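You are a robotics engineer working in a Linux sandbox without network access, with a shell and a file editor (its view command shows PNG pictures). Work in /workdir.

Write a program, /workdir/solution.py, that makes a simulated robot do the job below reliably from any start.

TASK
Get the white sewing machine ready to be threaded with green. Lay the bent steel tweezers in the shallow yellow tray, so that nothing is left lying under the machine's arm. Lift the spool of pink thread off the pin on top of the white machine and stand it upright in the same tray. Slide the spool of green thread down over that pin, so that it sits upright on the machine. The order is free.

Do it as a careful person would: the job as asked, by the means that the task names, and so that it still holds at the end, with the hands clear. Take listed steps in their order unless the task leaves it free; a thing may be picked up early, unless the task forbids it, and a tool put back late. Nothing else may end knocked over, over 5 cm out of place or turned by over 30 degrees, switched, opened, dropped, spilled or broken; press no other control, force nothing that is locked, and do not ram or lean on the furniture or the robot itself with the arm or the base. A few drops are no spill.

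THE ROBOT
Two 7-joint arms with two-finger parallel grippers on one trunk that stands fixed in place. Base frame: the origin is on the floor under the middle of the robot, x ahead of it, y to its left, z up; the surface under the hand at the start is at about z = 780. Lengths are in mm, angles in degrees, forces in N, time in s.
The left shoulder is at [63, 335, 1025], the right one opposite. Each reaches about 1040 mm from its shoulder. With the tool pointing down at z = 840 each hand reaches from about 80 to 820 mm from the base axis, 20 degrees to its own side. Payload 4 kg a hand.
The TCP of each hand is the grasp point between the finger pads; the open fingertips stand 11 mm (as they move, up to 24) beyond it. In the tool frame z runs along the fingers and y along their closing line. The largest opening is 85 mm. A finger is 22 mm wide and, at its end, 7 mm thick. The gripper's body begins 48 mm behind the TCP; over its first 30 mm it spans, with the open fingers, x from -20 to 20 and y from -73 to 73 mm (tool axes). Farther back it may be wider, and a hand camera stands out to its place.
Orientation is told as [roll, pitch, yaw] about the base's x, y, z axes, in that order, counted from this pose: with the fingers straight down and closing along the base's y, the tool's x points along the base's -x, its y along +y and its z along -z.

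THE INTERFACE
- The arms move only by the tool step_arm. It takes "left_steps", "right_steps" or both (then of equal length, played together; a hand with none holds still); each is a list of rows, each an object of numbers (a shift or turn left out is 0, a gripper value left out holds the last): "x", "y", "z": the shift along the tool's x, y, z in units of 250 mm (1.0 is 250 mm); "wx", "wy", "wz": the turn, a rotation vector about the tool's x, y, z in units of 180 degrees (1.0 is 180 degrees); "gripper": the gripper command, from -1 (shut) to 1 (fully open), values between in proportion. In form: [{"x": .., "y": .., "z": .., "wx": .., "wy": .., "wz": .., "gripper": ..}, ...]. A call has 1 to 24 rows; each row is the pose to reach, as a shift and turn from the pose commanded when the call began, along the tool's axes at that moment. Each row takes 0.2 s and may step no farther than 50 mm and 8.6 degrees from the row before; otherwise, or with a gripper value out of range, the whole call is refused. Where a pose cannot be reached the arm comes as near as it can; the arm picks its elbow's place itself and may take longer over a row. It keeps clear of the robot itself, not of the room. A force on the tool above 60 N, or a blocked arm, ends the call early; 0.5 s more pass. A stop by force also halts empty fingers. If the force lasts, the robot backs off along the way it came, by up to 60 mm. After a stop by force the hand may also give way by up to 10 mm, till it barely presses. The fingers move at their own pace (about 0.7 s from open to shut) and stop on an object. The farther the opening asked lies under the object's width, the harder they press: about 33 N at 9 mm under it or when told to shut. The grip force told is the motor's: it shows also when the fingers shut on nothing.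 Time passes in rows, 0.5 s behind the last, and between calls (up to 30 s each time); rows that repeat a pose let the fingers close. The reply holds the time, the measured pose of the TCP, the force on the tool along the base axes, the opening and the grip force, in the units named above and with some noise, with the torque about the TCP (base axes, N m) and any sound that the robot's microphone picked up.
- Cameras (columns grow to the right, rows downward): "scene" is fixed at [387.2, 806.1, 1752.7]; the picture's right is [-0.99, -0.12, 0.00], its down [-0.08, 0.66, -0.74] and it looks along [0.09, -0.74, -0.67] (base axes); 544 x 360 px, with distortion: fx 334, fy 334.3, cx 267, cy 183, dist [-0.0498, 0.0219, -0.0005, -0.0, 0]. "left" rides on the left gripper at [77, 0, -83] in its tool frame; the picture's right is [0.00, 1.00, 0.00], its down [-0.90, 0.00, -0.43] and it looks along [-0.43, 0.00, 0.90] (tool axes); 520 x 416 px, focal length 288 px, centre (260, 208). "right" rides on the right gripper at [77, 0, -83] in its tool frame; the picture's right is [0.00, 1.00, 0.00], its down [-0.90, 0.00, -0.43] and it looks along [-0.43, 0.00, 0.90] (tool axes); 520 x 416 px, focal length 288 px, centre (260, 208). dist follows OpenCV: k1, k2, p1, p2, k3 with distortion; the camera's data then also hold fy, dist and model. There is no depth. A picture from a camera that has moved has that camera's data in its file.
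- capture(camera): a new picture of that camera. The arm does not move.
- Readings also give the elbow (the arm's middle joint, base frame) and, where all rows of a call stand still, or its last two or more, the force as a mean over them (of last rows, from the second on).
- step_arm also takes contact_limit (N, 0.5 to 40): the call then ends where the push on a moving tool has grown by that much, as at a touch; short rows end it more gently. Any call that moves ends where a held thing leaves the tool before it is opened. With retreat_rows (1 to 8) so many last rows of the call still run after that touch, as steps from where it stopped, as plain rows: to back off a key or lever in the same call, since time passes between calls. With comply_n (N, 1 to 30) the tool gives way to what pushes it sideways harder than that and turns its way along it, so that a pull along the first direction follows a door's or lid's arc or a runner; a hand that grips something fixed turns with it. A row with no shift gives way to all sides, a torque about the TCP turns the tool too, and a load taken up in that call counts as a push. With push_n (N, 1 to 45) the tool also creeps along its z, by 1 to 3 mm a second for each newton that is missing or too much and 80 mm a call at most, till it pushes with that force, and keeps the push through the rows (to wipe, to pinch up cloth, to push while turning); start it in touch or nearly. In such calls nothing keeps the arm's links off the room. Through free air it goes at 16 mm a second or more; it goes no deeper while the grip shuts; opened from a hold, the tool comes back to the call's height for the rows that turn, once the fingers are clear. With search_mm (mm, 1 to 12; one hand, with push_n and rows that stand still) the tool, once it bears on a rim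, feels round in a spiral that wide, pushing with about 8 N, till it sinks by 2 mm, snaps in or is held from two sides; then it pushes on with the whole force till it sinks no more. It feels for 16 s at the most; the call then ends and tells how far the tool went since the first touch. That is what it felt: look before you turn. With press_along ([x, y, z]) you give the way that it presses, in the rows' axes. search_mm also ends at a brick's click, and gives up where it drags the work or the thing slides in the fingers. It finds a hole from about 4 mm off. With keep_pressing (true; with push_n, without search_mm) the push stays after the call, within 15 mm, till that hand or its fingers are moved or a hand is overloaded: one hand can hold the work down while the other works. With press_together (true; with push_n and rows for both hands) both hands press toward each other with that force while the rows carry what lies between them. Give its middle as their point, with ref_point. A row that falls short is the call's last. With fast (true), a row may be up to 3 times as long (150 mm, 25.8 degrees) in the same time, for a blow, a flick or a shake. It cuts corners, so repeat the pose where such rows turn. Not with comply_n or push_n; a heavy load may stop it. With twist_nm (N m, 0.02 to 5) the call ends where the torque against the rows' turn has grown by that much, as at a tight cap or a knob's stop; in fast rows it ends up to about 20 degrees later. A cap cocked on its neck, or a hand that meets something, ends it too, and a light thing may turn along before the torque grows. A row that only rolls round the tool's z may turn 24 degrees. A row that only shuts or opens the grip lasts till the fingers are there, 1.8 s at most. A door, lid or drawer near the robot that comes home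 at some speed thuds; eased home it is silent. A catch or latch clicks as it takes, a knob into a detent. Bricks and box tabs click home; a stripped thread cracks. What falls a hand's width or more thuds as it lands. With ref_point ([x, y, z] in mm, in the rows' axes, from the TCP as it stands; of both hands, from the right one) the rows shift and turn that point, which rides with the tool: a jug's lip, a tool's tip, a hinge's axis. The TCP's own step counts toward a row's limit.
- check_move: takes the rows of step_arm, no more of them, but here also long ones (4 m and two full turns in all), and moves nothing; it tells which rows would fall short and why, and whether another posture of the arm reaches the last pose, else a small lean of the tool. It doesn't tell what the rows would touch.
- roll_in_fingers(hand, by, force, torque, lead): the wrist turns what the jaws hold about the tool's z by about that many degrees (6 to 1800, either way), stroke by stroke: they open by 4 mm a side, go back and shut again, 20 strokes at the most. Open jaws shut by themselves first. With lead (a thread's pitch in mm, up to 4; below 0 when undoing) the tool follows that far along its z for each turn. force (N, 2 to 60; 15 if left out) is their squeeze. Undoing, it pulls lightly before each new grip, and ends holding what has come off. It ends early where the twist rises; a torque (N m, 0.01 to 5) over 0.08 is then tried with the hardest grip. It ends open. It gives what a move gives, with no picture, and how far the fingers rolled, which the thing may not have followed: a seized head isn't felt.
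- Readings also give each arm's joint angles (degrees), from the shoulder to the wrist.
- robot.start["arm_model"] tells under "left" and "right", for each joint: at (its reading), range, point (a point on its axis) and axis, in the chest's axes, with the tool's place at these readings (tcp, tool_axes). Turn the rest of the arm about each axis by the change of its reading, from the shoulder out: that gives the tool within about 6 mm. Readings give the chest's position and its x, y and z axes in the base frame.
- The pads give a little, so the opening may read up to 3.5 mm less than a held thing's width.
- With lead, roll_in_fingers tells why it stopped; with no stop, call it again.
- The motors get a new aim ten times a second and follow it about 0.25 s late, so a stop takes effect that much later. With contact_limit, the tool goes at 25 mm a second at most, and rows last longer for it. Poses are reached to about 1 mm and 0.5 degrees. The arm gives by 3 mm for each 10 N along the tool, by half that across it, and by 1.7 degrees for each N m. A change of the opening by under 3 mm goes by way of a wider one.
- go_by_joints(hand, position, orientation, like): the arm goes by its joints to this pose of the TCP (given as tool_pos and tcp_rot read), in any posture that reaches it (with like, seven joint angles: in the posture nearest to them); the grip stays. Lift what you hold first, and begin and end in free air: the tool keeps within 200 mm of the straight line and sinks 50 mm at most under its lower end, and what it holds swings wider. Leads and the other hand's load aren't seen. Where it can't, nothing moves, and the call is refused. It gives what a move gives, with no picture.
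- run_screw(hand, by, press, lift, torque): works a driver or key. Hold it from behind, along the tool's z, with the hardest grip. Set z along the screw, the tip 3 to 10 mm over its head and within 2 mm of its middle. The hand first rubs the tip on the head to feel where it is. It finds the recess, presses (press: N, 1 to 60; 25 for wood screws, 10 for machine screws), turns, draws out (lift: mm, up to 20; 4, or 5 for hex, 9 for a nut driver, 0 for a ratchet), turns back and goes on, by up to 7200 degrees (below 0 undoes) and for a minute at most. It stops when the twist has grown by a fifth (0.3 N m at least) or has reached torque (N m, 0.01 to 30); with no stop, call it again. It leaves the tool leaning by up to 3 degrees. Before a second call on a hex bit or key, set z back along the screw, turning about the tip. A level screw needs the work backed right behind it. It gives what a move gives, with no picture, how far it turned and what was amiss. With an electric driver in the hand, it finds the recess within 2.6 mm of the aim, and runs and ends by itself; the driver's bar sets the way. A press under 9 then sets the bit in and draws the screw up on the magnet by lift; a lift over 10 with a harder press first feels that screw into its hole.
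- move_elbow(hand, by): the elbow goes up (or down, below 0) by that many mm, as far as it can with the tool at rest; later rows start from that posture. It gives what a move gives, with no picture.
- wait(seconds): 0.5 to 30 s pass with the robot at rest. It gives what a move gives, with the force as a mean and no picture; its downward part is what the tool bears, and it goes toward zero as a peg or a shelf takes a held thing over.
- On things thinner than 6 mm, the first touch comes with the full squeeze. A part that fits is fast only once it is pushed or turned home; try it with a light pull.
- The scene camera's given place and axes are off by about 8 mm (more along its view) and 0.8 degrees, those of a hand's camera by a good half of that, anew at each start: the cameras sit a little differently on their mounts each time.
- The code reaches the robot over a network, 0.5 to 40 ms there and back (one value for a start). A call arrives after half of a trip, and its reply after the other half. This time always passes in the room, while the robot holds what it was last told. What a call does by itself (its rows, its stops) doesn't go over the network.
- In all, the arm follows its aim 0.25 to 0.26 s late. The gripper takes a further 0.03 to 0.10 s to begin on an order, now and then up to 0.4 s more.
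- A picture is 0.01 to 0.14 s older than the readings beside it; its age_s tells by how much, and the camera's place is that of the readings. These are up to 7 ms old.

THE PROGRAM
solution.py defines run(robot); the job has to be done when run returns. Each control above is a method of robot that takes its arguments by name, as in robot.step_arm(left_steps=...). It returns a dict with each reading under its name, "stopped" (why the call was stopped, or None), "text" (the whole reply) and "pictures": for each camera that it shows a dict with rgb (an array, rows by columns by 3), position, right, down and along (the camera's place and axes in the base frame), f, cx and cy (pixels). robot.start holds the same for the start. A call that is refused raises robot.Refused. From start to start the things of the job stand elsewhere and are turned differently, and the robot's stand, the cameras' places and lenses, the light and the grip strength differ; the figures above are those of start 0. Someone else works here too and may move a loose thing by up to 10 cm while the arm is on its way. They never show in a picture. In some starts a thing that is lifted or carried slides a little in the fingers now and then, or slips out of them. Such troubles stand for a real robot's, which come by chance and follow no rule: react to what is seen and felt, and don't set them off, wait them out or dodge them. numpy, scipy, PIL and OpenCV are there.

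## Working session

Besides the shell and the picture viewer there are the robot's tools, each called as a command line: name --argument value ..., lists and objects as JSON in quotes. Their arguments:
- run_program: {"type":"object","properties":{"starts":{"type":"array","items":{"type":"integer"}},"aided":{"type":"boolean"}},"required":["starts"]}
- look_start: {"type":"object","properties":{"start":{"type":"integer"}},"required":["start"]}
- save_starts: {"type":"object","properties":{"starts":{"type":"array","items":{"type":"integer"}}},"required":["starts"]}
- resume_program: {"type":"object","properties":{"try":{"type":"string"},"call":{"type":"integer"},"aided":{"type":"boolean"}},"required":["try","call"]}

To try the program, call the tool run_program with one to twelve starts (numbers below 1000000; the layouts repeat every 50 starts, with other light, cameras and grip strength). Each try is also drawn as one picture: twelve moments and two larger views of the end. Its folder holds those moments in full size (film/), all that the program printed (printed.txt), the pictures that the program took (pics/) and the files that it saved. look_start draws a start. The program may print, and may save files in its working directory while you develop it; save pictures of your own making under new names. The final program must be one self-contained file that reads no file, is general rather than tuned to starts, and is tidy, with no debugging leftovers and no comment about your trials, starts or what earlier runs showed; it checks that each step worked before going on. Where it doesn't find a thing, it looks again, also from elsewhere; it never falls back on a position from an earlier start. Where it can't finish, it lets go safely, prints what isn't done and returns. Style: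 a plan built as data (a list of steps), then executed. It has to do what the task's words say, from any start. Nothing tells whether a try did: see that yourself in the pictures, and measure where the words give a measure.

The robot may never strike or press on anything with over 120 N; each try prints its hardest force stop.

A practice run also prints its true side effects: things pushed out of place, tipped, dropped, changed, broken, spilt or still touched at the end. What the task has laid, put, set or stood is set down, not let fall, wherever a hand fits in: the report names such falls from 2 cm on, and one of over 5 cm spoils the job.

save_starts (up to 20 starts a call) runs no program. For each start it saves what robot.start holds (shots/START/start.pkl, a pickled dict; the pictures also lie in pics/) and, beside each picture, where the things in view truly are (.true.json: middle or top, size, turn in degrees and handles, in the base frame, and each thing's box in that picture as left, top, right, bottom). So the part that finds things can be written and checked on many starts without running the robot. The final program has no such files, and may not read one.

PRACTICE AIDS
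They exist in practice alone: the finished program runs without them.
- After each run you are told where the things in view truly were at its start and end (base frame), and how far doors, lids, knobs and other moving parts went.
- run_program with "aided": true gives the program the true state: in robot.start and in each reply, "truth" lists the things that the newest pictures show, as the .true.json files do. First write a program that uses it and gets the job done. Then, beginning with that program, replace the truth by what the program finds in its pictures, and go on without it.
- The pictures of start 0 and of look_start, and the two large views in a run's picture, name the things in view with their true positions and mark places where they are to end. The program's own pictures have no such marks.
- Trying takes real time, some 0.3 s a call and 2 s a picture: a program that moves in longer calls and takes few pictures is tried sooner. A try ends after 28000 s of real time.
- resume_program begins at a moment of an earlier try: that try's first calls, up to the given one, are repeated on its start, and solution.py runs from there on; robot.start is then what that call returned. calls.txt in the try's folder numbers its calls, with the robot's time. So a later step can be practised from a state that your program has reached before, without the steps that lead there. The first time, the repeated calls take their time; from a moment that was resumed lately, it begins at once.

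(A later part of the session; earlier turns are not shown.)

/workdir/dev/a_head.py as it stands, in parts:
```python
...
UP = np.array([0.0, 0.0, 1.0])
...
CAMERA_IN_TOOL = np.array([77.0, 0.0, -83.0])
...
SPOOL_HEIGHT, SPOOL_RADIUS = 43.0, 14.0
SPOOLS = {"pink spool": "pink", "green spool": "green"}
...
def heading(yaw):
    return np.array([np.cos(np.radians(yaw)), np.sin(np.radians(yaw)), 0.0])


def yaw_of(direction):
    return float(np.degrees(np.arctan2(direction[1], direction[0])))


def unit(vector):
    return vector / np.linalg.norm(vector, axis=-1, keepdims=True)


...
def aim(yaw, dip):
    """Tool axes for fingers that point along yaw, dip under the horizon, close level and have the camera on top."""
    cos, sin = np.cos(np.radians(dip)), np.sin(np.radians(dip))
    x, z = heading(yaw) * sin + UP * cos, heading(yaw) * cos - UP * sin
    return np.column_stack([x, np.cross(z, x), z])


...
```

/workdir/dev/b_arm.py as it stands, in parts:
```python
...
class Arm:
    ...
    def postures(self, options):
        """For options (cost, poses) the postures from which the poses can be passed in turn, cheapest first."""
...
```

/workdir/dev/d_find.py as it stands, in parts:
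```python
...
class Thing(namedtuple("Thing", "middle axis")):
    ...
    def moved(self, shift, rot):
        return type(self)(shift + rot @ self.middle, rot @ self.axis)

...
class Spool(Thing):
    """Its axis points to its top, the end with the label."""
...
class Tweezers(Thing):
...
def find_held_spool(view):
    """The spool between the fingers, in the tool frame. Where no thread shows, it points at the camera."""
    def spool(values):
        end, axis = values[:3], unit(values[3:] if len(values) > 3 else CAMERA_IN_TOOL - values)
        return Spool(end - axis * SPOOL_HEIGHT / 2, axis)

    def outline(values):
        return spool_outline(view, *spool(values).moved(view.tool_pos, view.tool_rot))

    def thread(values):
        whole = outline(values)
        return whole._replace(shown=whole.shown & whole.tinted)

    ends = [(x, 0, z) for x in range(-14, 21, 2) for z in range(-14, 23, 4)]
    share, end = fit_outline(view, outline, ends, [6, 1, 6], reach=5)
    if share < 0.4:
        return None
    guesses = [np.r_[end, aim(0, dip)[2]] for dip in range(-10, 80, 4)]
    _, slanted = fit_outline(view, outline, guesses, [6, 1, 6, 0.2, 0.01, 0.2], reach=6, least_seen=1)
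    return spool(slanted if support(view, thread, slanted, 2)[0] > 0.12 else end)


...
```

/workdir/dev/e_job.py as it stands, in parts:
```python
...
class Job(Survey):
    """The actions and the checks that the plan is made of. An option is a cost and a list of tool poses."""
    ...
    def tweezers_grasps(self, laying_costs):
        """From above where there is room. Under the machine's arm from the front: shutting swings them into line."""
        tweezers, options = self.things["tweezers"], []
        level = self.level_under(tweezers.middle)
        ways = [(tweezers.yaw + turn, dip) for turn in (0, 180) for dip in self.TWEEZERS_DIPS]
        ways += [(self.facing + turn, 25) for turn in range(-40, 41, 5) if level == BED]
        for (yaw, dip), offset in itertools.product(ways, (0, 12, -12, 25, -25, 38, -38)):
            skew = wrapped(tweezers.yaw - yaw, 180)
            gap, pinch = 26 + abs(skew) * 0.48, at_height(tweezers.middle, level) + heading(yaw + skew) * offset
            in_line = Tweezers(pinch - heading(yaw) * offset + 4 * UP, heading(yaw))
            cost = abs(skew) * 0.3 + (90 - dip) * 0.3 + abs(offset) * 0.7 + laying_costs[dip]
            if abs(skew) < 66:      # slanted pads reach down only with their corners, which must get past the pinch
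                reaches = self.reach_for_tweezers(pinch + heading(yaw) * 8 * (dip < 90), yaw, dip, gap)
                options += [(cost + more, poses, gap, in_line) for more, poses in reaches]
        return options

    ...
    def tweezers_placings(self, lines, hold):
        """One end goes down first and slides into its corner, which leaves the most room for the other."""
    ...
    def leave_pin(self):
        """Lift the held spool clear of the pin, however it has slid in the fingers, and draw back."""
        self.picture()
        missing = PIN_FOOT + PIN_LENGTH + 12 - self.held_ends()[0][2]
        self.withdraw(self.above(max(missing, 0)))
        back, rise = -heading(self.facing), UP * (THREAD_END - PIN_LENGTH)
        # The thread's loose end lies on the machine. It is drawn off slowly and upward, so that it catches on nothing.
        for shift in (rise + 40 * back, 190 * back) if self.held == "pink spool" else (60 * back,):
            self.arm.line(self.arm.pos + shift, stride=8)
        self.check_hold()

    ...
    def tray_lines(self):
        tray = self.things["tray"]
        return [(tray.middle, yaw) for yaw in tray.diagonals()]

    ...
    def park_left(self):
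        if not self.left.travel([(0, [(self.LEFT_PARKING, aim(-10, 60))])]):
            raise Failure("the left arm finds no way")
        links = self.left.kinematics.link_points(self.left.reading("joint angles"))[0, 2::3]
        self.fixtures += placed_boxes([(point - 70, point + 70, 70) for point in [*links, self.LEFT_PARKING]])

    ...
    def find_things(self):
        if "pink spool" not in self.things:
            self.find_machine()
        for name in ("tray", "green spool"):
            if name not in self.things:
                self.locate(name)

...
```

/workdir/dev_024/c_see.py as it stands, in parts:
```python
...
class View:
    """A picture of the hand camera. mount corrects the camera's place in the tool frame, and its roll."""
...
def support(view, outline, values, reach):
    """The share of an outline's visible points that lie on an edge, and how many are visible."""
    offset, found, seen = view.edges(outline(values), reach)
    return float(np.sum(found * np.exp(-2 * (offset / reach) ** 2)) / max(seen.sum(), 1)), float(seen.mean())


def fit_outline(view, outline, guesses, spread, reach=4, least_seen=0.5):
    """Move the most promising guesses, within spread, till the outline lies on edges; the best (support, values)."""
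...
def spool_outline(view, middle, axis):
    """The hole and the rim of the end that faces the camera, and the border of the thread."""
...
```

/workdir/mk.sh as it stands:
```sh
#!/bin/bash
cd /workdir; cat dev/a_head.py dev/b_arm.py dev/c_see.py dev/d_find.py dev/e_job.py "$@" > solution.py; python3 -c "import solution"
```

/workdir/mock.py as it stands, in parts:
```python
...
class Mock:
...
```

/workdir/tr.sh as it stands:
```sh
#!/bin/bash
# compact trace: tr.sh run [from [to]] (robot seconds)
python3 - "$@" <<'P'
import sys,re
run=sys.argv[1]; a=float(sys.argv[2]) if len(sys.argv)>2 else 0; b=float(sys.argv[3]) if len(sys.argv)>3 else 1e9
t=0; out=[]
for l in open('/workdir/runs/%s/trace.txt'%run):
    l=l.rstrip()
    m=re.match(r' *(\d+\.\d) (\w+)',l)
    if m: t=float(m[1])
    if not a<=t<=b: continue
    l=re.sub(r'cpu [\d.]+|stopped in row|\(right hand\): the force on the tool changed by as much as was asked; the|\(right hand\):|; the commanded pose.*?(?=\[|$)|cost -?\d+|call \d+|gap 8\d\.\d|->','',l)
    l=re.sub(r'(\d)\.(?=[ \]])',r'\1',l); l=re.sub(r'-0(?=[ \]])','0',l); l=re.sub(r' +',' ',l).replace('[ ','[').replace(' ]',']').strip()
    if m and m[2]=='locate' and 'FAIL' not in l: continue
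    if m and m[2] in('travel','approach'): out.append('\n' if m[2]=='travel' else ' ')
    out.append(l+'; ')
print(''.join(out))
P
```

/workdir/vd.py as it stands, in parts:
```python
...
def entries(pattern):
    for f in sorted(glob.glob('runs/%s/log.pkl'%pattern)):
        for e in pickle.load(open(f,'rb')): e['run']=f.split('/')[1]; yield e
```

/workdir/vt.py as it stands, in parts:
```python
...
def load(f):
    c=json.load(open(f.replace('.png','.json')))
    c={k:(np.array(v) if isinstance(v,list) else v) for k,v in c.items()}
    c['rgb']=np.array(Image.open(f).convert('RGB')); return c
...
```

```bash
cd /workdir && ./tr.sh 027_start15 0 200 | head -60
```

```text
4.3 travel [300 620 1250] yaw -9 dip 59; 
15.3 travel [385 -150 1300] yaw 0 dip 22; pic 0; 
23.6 travel [635 -193 1130] yaw 26 dip 24; pic 1; 
33.9 travel [419 -340 1009] yaw 75 dip 33; pic 2; saw gr err[2 5 0] 0/0 | tr err[4 10 0] 0; 
41.6 travel [491 61 877] yaw 75 dip 33; pic 3; saw tr err[1 1 0] 0; 
48.9 travel [688 -91 923] yaw 15 dip 26; pic 4; saw tw err[2 -1 -2] 0 clarity 0.92; 
64.4 travel [715 -69 929] yaw -4 dip 25; pic 5; saw tw err[2 0 -2] 0 clarity 0.89;  65.4 approach tweezers [815 -76 883] yaw -4 dip 25; stop 5 [814.7 -75.1 886.1] [0.4 -0.3 0.7] gap 58.4; 74.9 lower [815 -76 877] 8.9; 
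79.6 travel [690 -77 927] yaw 0 dip 26; pic 6; saw tw err[2 0 -2] -1 clarity 0.90; 
98.4 travel [716 -68 929] yaw -4 dip 25; pic 7; saw tw err[1 0 -2] -1 clarity 0.86;  99.4 approach tweezers [814 -75 883] yaw -4 dip 25; stop 4 [813.1 -76.2 886.2] [-1 -0.3 0.6] gap 58.3; 110.2 lower [814 -75 877] 9.0; 
116.4 travel [689 -77 927] yaw 0 dip 26; pic 8; saw tw err[3 0 -2] 0 clarity 0.87; 
130.1 travel [715 -77 929] yaw 0 dip 25; pic 9; saw tw err[2 0 -2] 0 clarity 0.85;  131.1 approach tweezers [813 -76 883] yaw 0 dip 25; stop 8 [812.8 -75.4 878.4] [-0.1 0 0.9] gap 56.3; 141.6 lower [813 -76 877] 1.0; shut tweezers gap 1.8 [-13 -0.8 12.6] [42 0 91]; 
152.3 travel [466 96 910] yaw 56 dip 34; pic 10 gap 1.8 hold [-13 -0.8 12.6] tw err[-1 2 -2] -1; saw tr err[1 1 0] 0;  153.3 approach tray [520 177 810] yaw 56 dip 26; stop 4 [520.5 177.1 803.3] [-1.3 0 0.1] gap 1.8; 164.6 lower [520 177 806] -2.2; 165.5 release 18; 
172.9 travel [508 124 938] yaw 75 dip 66; pic 11; saw tr err[1 1 0] 0 | tw err[0 2 -1] 1 clarity 0.92; 
183.1 travel [730 -207 1156] yaw 0 dip 26; pic 12; saw pi err[4 -1 -1] 0/0; 
187.5 travel [781 -206 1168] yaw 0 dip 29; pic 13; saw pi err[2 0 -1] 0/0;  188.5 approach pink spool [849 -206 1163] yaw 0 dip 29; shut pink spool gap 27.5 [-4.8 1.1 10.8] [87 0 -50]; pic 14 gap 27.5 hold [-5.3 -0.1 8.8] pi err[0 0 0] 0/0; pic 15 gap 27.5 hold [-5.3 -0.1 8.6] pi err[0 0 0] 0/0; 
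```

```bash
cd /workdir && grep -h -A3 "approach tweezers" runs/02[2-7]_*/trace.txt | grep -E "approach tweezers|lower" | awk '/approach/{a=$0} /lower/{print a, "|", $0}' | sed -E 's/cpu [0-9.]+//g; s/ +/ /g' | sed -E 's/.*(yaw -?[0-9]+ dip [0-9]+).*-> (-?[0-9.]+).*/\1 \2/' | sort | tr '\n' ';'; grep -h "shut tweezers" runs/02[2-7]_*/trace.txt | awk '{print $4}' | tr '\n' ' '; cat tm.py
```

```text
yaw -1 dip 29 2.4;yaw -1 dip 90 -0.2;yaw -19 dip 25 1.7;yaw -4 dip 25 0.8;yaw -4 dip 25 1.2;yaw -4 dip 25 4.7;yaw -4 dip 25 8.9;yaw -4 dip 25 9.0;yaw 0 dip 25 1.0;yaw 0 dip 25 1.0;yaw 0 dip 25 1.0;yaw 0 dip 25 1.0;yaw 0 dip 25 1.0;yaw 0 dip 25 1.0;yaw 0 dip 25 1.1;yaw 0 dip 25 1.1;yaw 0 dip 25 1.1;yaw 0 dip 25 1.1;yaw 0 dip 25 1.1;yaw 0 dip 25 1.2;yaw 0 dip 25 1.2;yaw 0 dip 25 1.2;yaw 0 dip 25 1.3;yaw 0 dip 25 1.3;yaw 0 dip 25 1.9;yaw 0 dip 25 2.1;yaw 0 dip 25 2.4;yaw 0 dip 25 2.5;yaw 0 dip 25 2.7;yaw 0 dip 25 3.3;yaw 0 dip 25 3.6;yaw 1 dip 25 1.0;yaw 123 dip 90 0.1;yaw 123 dip 90 0.4;yaw 13 dip 45 -0.2;yaw 13 dip 59 -0.4;yaw 2 dip 25 1.0;yaw 36 dip 90 -0.2;yaw 37 dip 90 -0.2;yaw 4 dip 25 1.2;yaw 42 dip 90 -0.2;yaw 43 dip 90 -0.2;yaw 43 dip 90 -0.2;yaw 43 dip 90 -0.3;yaw 45 dip 90 -0.2;yaw 45 dip 90 -0.2;yaw 57 dip 59 -0.2;yaw 57 dip 90 0.3;yaw 57 dip 90 0.4;yaw 58 dip 59 0.2;yaw 58 dip 90 0.3;yaw 69 dip 59 -0.2;yaw 69 dip 59 -0.3;yaw 93 dip 90 -0.0;0.2 1.6 0.0 8.5 8.7 8.7 8.7 8.9 8.5 1.5 1.5 9.0 8.9 1.6 1.9 2.0 1.7 1.6 0.0 2.2 1.4 2.2 2.0 1.4 2.2 1.6 1.4 1.7 8.7 1.6 1.6 1.8 1.6 7.9 1.4 8.6 8.8 1.7 1.4 1.8 1.5 5.0 1.8 1.7 1.6 1.5 1.5 1.4 1.7 1.6 """planner test on the kinematics-only mock; things are taken from the truth"""
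import sys,time,os,numpy as np
os.environ['OMP_NUM_THREADS']='1'
from mock import Mock
src=''.join(open('dev/'+f).read() for f in('a_head.py','b_arm.py','c_see.py','d_find.py','e_job.py')); exec(src)
np.set_printoptions(precision=1,suppress=True,linewidth=200)
V=os.environ.get('V')
def picture(s): return None
def look(s,near=None): return {'tray','pink spool','green spool','tweezers'}
def find_machine(s):
    T=s.robot.start['truth']; pin=np.array([o['top'] for o in T if 'pin' in o['name']][0]); s.arm.travel([(0,[(s.OVERVIEW,aim(0,22))])]); s.set_machine(pin)
    assert s.face(s.from_pin(-95,85,1050),12,43,270)
    g=[o['centre'] for o in T if o['name']=='thread spool' and o['centre'][2]<900][0]
    s.things={'pink spool':Spool(pin+UP*21.5,UP),'green spool':Spool(np.array(g),UP),'tray':Tray(s.from_pin(-332,385,782),heading(90)),'tweezers':Tweezers(s.from_pin(-34,130,863),heading(62))}
    MOD(s)
def MOD(s): pass
def lower(s,pos,rot=None,force=2): s.arm.line(pos,rot); return 0
_shut=Job.shut_on
def shut_on(s,name,t,*w): s.take(name,t.relative_to(*s.arm.measured())); s.robot.gap['right']=1.5 if name=='tweezers' else 27.+15*abs(s.hold.axis[1]); s.arm.rest()
_app=Job.approach
def approach(s,plan,target=None):
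    t=time.time(); r=_app(s,plan,target); R=r[1][-1][1]
    print(' %s y%d d%d c%d'%((target or '-')[:4],yaw_of(np.cross(UP,R[:,1])),np.degrees(np.arctan2(-R[2,2],R[2,0])),r[0])+(' %.0fs'%(time.time()-t) if V else ''),end=';'); return r
_rel=Job.release
def release(s,gap):
    n=s.held; _rel(s,gap); t=s.things[n]
    s.things[n]=t._replace(middle=at_height(t.middle,786),axis=heading(t.yaw)) if n=='tweezers' else t._replace(axis=UP) if not t.lying else Spool(at_height(t.middle,794),heading(t.yaw))
Job.release=release
_draw=Job.draw_tweezers_out
def draw_tweezers_out(s):
    o=s.approach(s.tweezers_drags,'tweezers'); d=o[1][3][0]-o[1][2][0]; t=s.things['tweezers']; R=o[1][2][1]
    hook=o[1][2][0]+R@[-11,0,24]; a=(hook-t.middle)@t.axis; print(' DRAG',end='')
    if abs(a)<20: s.things['tweezers']=t._replace(middle=t.middle+d*.8)
    else:
        far=t.along(-np.sign(a)*35)[0]; ax=unit(t.along(a)[0]+d*.8-far); s.things['tweezers']=Tweezers(far+ax*35,ax)
Job.draw_tweezers_out=draw_tweezers_out
Survey.picture=picture; Survey.look=look; Survey.find_machine=find_machine; Job.lower=lower; Job.shut_on=shut_on; Job.approach=approach
if __name__=='__main__':
  for n in map(int,sys.argv[1:]):
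    m=Mock(n,Kinematics); t=time.time(); print(n,end=''); run(m); print('   sim',round(m.t),'cpu',round(time.time()-t,1),m.bad[:2])
```

```bash
cd /workdir && python3 - <<'P'
import re
f='dev/e_job.py'; s=open(f).read()
s=s.replace("""            cost = abs(skew) * 0.3 + (90 - dip) * 0.3 + abs(offset) * 0.7 + laying_costs[dip]
""","""            cost = max(abs(skew) * 0.3, (abs(skew) - 56) * 3) + (90 - dip) * 0.3 + abs(offset) * 0.7 + laying_costs[dip]
""")
s=s.replace("pinch + heading(yaw) * 8 * (dip < 90)","pinch + heading(yaw) * 7 * (dip < 90)")
open(f,'w').write(s)
f='dev/d_find.py'; s=open(f).read()
s=s.replace("""    guesses = [np.r_[end, aim(0, dip)[2]] for dip in range(-10, 80, 4)]
    _, slanted = fit_outline(view, outline, guesses, [6, 1, 6, 0.2, 0.01, 0.2], reach=6, least_seen=1)
    return spool(slanted if support(view, thread, slanted, 2)[0] > 0.12 else end)
""","""    guesses = [np.r_[end, aim(0, dip)[2]] for dip in range(-10, 80, 4)]
    _, slanted = fit_outline(view, outline, guesses, [6, 1, 6, 0.2, 0.01, 0.2], reach=6, least_seen=1)
    return spool(slanted if support(view, thread, slanted, 2)[0] > 0.2 else end)
""")
open(f,'w').write(s)
P
cat > tv10.py <<'P'
"""held spool: thread support of the slanted fit vs its error"""
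from vd import *
import sys
for e in entries(sys.argv[1]):
    T=[o for o in e['truth'] if o['name']=='thread spool']
    if not(e['held'] in SPOOLS and T): continue
    o=min(T,key=lambda o:np.linalg.norm(o['centre']-e['pose'][0]))
    v=View(e['pic'],e['gap'],e['mount'])
    def spool(values):
        end, axis = values[:3], unit(values[3:] if len(values) > 3 else CAMERA_IN_TOOL - values)
        return Spool(end - axis * SPOOL_HEIGHT / 2, axis)
    def outline(values): return spool_outline(v, *spool(values).moved(v.tool_pos, v.tool_rot))
    def thread(values):
        w = outline(values); return w._replace(shown=w.shown & w.tinted)
    ends=[(x,0,z) for x in range(-14,21,2) for z in range(-14,23,4)]
    s0,end=fit_outline(v,outline,ends,[6,1,6],reach=5)
    s1,val=fit_outline(v,outline,[np.r_[end,aim(0,dip)[2]] for dip in range(-10,80,4)],[6,1,6,.2,.01,.2],reach=6,least_seen=1)
    ts=support(v,thread,val,2)
    d=[np.linalg.norm(spool(h).moved(v.tool_pos,v.tool_rot).middle-o['centre']) for h in (val,end)]
    dip=np.degrees(np.arctan2(-val[5],val[3]))
    if ts[0]<.35 or dip>40: print(e['run'][1:],e['tag'],e['held'][0],'s %.2f %.2f thread %.2f seen %.2f dip %.0f d %.1f cam %.1f'%(s0,s1,*ts,dip,*d))
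P
python3 tv10.py '02[247]_*'
```

```text
22_start13 35 g s 0.45 0.54 thread 0.35 seen 0.44 dip 25 d 1.6 cam 13.8
24_start7 22 g s 0.74 0.61 thread 0.24 seen 0.38 dip 33 d 0.2 cam 6.7
24_start7 26 g s 0.73 0.62 thread 0.29 seen 0.38 dip 33 d 0.8 cam 6.5
27_start22 13 p s 0.78 0.46 thread 0.04 seen 0.38 dip 68 d 8.7 cam 4.6
27_start22 14 p s 0.77 0.47 thread 0.38 seen 0.16 dip 60 d 6.7 cam 5.3
27_start22 15 p s 0.75 0.43 thread 0.00 seen 0.41 dip 69 d 7.8 cam 4.9
27_start22 16 p s 0.75 0.45 thread 0.39 seen 0.09 dip 58 d 5.0 cam 4.2
27_start22 17 p s 0.72 0.41 thread 0.00 seen 0.00 dip 47 d 5.0 cam 5.3
27_start22 18 p s 0.75 0.40 thread 0.00 seen 0.38 dip 65 d 5.5 cam 5.1
```

```bash
cd /workdir && python3 - <<'P'
f='dev/d_find.py'; s=open(f).read()
s=s.replace("""    return spool(slanted if support(view, thread, slanted, 2)[0] > 0.2 else end)
""","""    share, seen = support(view, thread, slanted, 2)
    return spool(slanted if share > 0.12 and seen > 0.25 else end)
""")
open(f,'w').write(s)
P
cat mock.py | head -70; V=1 python3 tm.py 13 22 26 10 12 19
```

```text
"""kinematics-only stand-in for the robot, for planner tests"""
import pickle,json,numpy as np,warnings
from scipy.spatial.transform import Rotation as Rot
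R0=np.diag([-1.,1,-1])
class Mock:
    class Refused(Exception): pass
    def __init__(s,n,Kin):
        s.start=pickle.load(open(f'shots/{n}/start.pkl','rb'))
        s.start['truth']=json.load(open(f'shots/{n}/pics/000_scene.true.json'))['things']
        s.K={a:Kin(s.start,a) for a in('left','right')}; s.q={a:s.K[a].at.copy() for a in s.K}
        s.gap={a:85. for a in s.K}; s.f={a:0. for a in s.K}; s.t=0; s.bad=[]; s.trav=0
    def rep(s):
        r=dict(stopped=None,clock=s.t,text='')
        for a in s.K:
            p,R,_,_=s.K[a].forward(s.q[a])
            with warnings.catch_warnings():
                warnings.simplefilter('ignore'); e=Rot.from_matrix(R[0]@R0).as_euler('xyz',degrees=True)
            r.update({a+'_tool_pos':p[0].tolist(),a+'_tcp_rot':e.tolist(),a+'_joint angles':s.q[a].tolist(),a+'_finger_gap':s.gap[a],a+'_gripper_force':s.f[a],a+'_ft_force':[0,0,0]})
        return r
    def wait(s,seconds): return s.rep()
    def capture(s,camera): return dict(truth=s.start['truth'],pictures={camera:None})
    def go_by_joints(s,hand,position,orientation,like):
        R=Rot.from_euler('xyz',orientation,degrees=True).as_matrix()@R0
        q,ok=s.K[hand].solve(np.array(position),R,np.array([like]),10); s.t+=1+np.abs(q[0]-s.q[hand]).max()/20; s.q[hand]=q[0]; return s.rep()
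    def step_arm(s,left_steps=None,right_steps=None,**k):
        a='left' if left_steps else 'right'; p,R,_,_=s.K[a].forward(s.q[a]); p=p[0];R=R[0]
        for r in left_steps or right_steps:
            if 'gripper' in r: s.gap[a]=(r['gripper']+1)*42.5; s.f[a]=40.*(r['gripper']==-1)
            P=p+R@[r.get(c,0)*250 for c in 'xyz']; Q=R@Rot.from_rotvec([r.get(c,0)*np.pi for c in('wx','wy','wz')]).as_matrix()
            q,ok=s.K[a].solve(P,Q,s.q[a][None],8); s.q[a]=q[0]; s.t+=.2
            if not ok[0]: s.bad.append(np.round(P))
        s.t+=.5
        return s.rep()
13 twee y0 d25 c23 3s; tray y57 d26 c4 2s; pink y9 d26 c5 2s; tray y45 d25 c-24 8s; gree y59 d26 c-30 2s; - y9 d25 c-6 3s;The job is done.
   sim 132 cpu 42.5 [array([ 976., -156., 1228.]), array([ 973., -156., 1235.])]
22 twee y0 d25 c46 2s; tray y123 d40 c55 5s; pink y-10 d29 c-11 2s; tray y105 d34 c-19 12s; gree y110 d29 c-28 2s; - y-29 d29 c-9 4s;The job is done.
   sim 152 cpu 48.3 []
26 twee y0 d25 c70 2s; tray y123 d39 c55 2s; pink y20 d29 c-8 2s; tray y105 d34 c-19 8s; gree y130 d29 c-30 2s; - y40 d29 c-8 6s;The job is done.
   sim 153 cpu 46.4 []
10 twee y0 d25 c46 2s; tray y123 d40 c55 3s; pink y-10 d29 c-11 2s; tray y105 d34 c-19 8s; gree y110 d29 c-30 1s; - y29 d29 c-8 6s;The job is done.
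   sim 153 cpu 43.1 []
12 twee y0 d25 c23 2s; tray y57 d26 c4 1s; pink y0 d29 c-10 2s; tray y29 d30 c-26 6s; gree y70 d29 c-30 2s; - y10 d30 c-8 2s;The job is done.
   sim 137 cpu 32.6 []
19 twee y0 d25 c23 2s; tray y57 d26 c4 1s; pink y-10 d29 c-11 2s; tray y29 d30 c-26 7s; gree y100 d29 c-30 1s; - y20 d29 c-8 3s;The job is done.
   sim 149 cpu 33.7 []
```

```bash
cd /workdir && cat > tm3.py <<'P'
from tm import *
import tm
for shoulder in ([([0, 270, 0], [125, 395, 1120], 55)],[]):
    tm.LEFT_SHOULDER=shoulder
    for n in map(int,sys.argv[1:]):
        m=Mock(n,Kinematics); j=Job(m); j.park_left(); j.find_things(); print(n,j.pin,j.things['tray'].middle,j.fixtures[-1][2])
        opts=j.tweezers_placings(j.tray_lines(),Tweezers(np.array([-13,0,12.6]),aim(0,25)[0]))
        ok={}
        for i,q in j.arm.postures(opts): ok.setdefault(i,q)
        for i,o in enumerate(opts):
            R=o[1][-1][1]; print('  c%d y%d d%d'%(o[0],yaw_of(np.cross(UP,R[:,1])),np.degrees(np.arctan2(-R[2,2],R[2,0]))), np.round(ok[i]) if i in ok else '-')
P
python3 tm3.py 22; grep -h "approach tray" runs/02[2-7]_start{22,10,26,6,2,14}/trace.txt 2>/dev/null | cut -c1-80
```

```text
22 [ 702. -255. 1071.] [370. 130. 782.] [ 300.  620. 1250.]
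  c3 y123 d27 -
  c15 y123 d30 -
  c55 y123 d40 [-10.  59. -60.  87.  -2.  54.  92.]
  c103 y123 d50 [ -2.  49. -54.  86.  -3.  56.  86.]
  c3 y57 d27 -
  c15 y57 d30 -
  c55 y57 d40 -
  c103 y57 d50 [ -1.  50. -92. 128. -80. -57.  95.]
  c3 y-122 d27 -
  c15 y-122 d30 -
  c55 y-122 d40 -
  c103 y-122 d50 -
  c3 y-57 d27 -
  c15 y-57 d30 -
  c55 y-57 d40 -
  c103 y-57 d50 -
22 [ 702. -255. 1071.] [370. 130. 782.] [ 300.  620. 1250.]
  c3 y123 d27 -
  c15 y123 d30 -
  c55 y123 d40 [-10.  59. -60.  87.  -2.  54.  92.]
  c103 y123 d50 [ -2.  49. -54.  86.  -3.  56.  86.]
  c3 y57 d27 -
  c15 y57 d30 -
  c55 y57 d40 -
  c103 y57 d50 [ -1.  50. -92. 128. -80. -57.  95.]
  c3 y-122 d27 -
  c15 y-122 d30 -
  c55 y-122 d40 -
  c103 y-122 d50 -
  c3 y-57 d27 -
  c15 y-57 d30 -
  c55 y-57 d40 -
  c103 y-57 d50 -
 107.2 approach tray -> [372. 129. 810.] yaw 123 dip 26 cpu 7.4
 236.8 approach tray FAIL things keep moving
 311.0 approach tray -> [384. 164. 815.] yaw 90 dip 34 cpu 9.1
 108.8 approach tray -> [420.  82. 825.] yaw 122 dip 39 cpu 4.5
 188.1 approach tray -> [430. 115. 814.] yaw -15 dip 35 cpu 16.1
 142.6 approach tray -> [361.  46. 812.] yaw -57 dip 26 cpu 3.1
 214.2 approach tray -> [382.  62. 813.] yaw 105 dip 33 cpu 9.7
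 102.7 approach tray -> [369. 132. 825.] yaw 122 dip 39 cpu 2.9
 172.4 approach tray -> [378. 161. 814.] yaw 90 dip 34 cpu 12.0
  82.1 approach tray -> [517. 228. 810.] yaw 56 dip 27 cpu 2.2
 145.1 approach tray -> [507. 264. 814.] yaw 75 dip 34 cpu 10.9
 217.1 approach tray FAIL there is no clear way to the tray
 315.7 approach tray -> [517. 226. 813.] yaw -122 dip 91 cpu 3.6
  86.2 approach tray FAIL the fingers lost the tweezers
 139.3 approach tray -> [533. 203. 816.] yaw 57 dip 58 cpu 3.6
 202.6 approach tray -> [530. 147. 814.] yaw 29 dip 29 cpu 9.6
```

```bash
cd /workdir && sed -i 's/m.bad\[:2\])/len(m.bad),m.bad[:1],m.bad[-1:])/' tm.py && python3 tm.py 13 && python3 - <<'P'
import json
for n in range(30):
    T=json.load(open(f'/workdir/shots/{n}/pics/000_scene.true.json'))['things']
    print(n,[ [round(x) for x in o['top'][:2]] for o in T if 'pin' in o['name']],end='; ')
P
```

```text
13 twee y0 d25 c23; tray y57 d26 c4; pink y9 d26 c5; tray y45 d25 c-24; gree y59 d26 c-30; - y9 d25 c-6;The job is done.
   sim 132 cpu 32.1 9 [array([ 976., -156., 1228.])] [array([ 957., -156., 1286.])]
0 [[852, -105]]; 1 [[802, -155]]; 2 [[852, -155]]; 3 [[752, -205]]; 4 [[752, -105]]; 5 [[802, -155]]; 6 [[702, -255]]; 7 [[702, -155]]; 8 [[752, -205]]; 9 [[702, -155]]; 10 [[752, -305]]; 11 [[902, -155]]; 12 [[852, -155]]; 13 [[1002, -155]]; 14 [[852, -205]]; 15 [[852, -205]]; 16 [[802, -255]]; 17 [[852, -205]]; 18 [[852, -205]]; 19 [[802, -155]]; 20 [[852, -205]]; 21 [[752, -205]]; 22 [[702, -255]]; 23 [[802, -255]]; 24 [[852, -205]]; 25 [[752, -205]]; 26 [[702, -355]]; 27 [[752, -205]]; 28 [[852, -205]]; 29 [[702, -255]]; 
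```

```bash
cd /workdir && sed -i 's/(rise + 40 \* back, 190 \* back)/(rise + 70 * back, 160 * back)/' dev/e_job.py && python3 tm.py 13 26 && ./mk.sh dev/x_log.py
```

```text
13 twee y0 d25 c23; tray y57 d26 c4; pink y9 d26 c5; tray y45 d25 c-24; gree y59 d26 c-30; - y9 d25 c-6;The job is done.
   sim 131 cpu 36.6 0 [] []
26 twee y0 d25 c70; tray y123 d39 c55; pink y20 d29 c-8; tray y105 d34 c-19; gree y130 d29 c-30; - y40 d29 c-8;The job is done.
   sim 152 cpu 71.2 0 [] []
```

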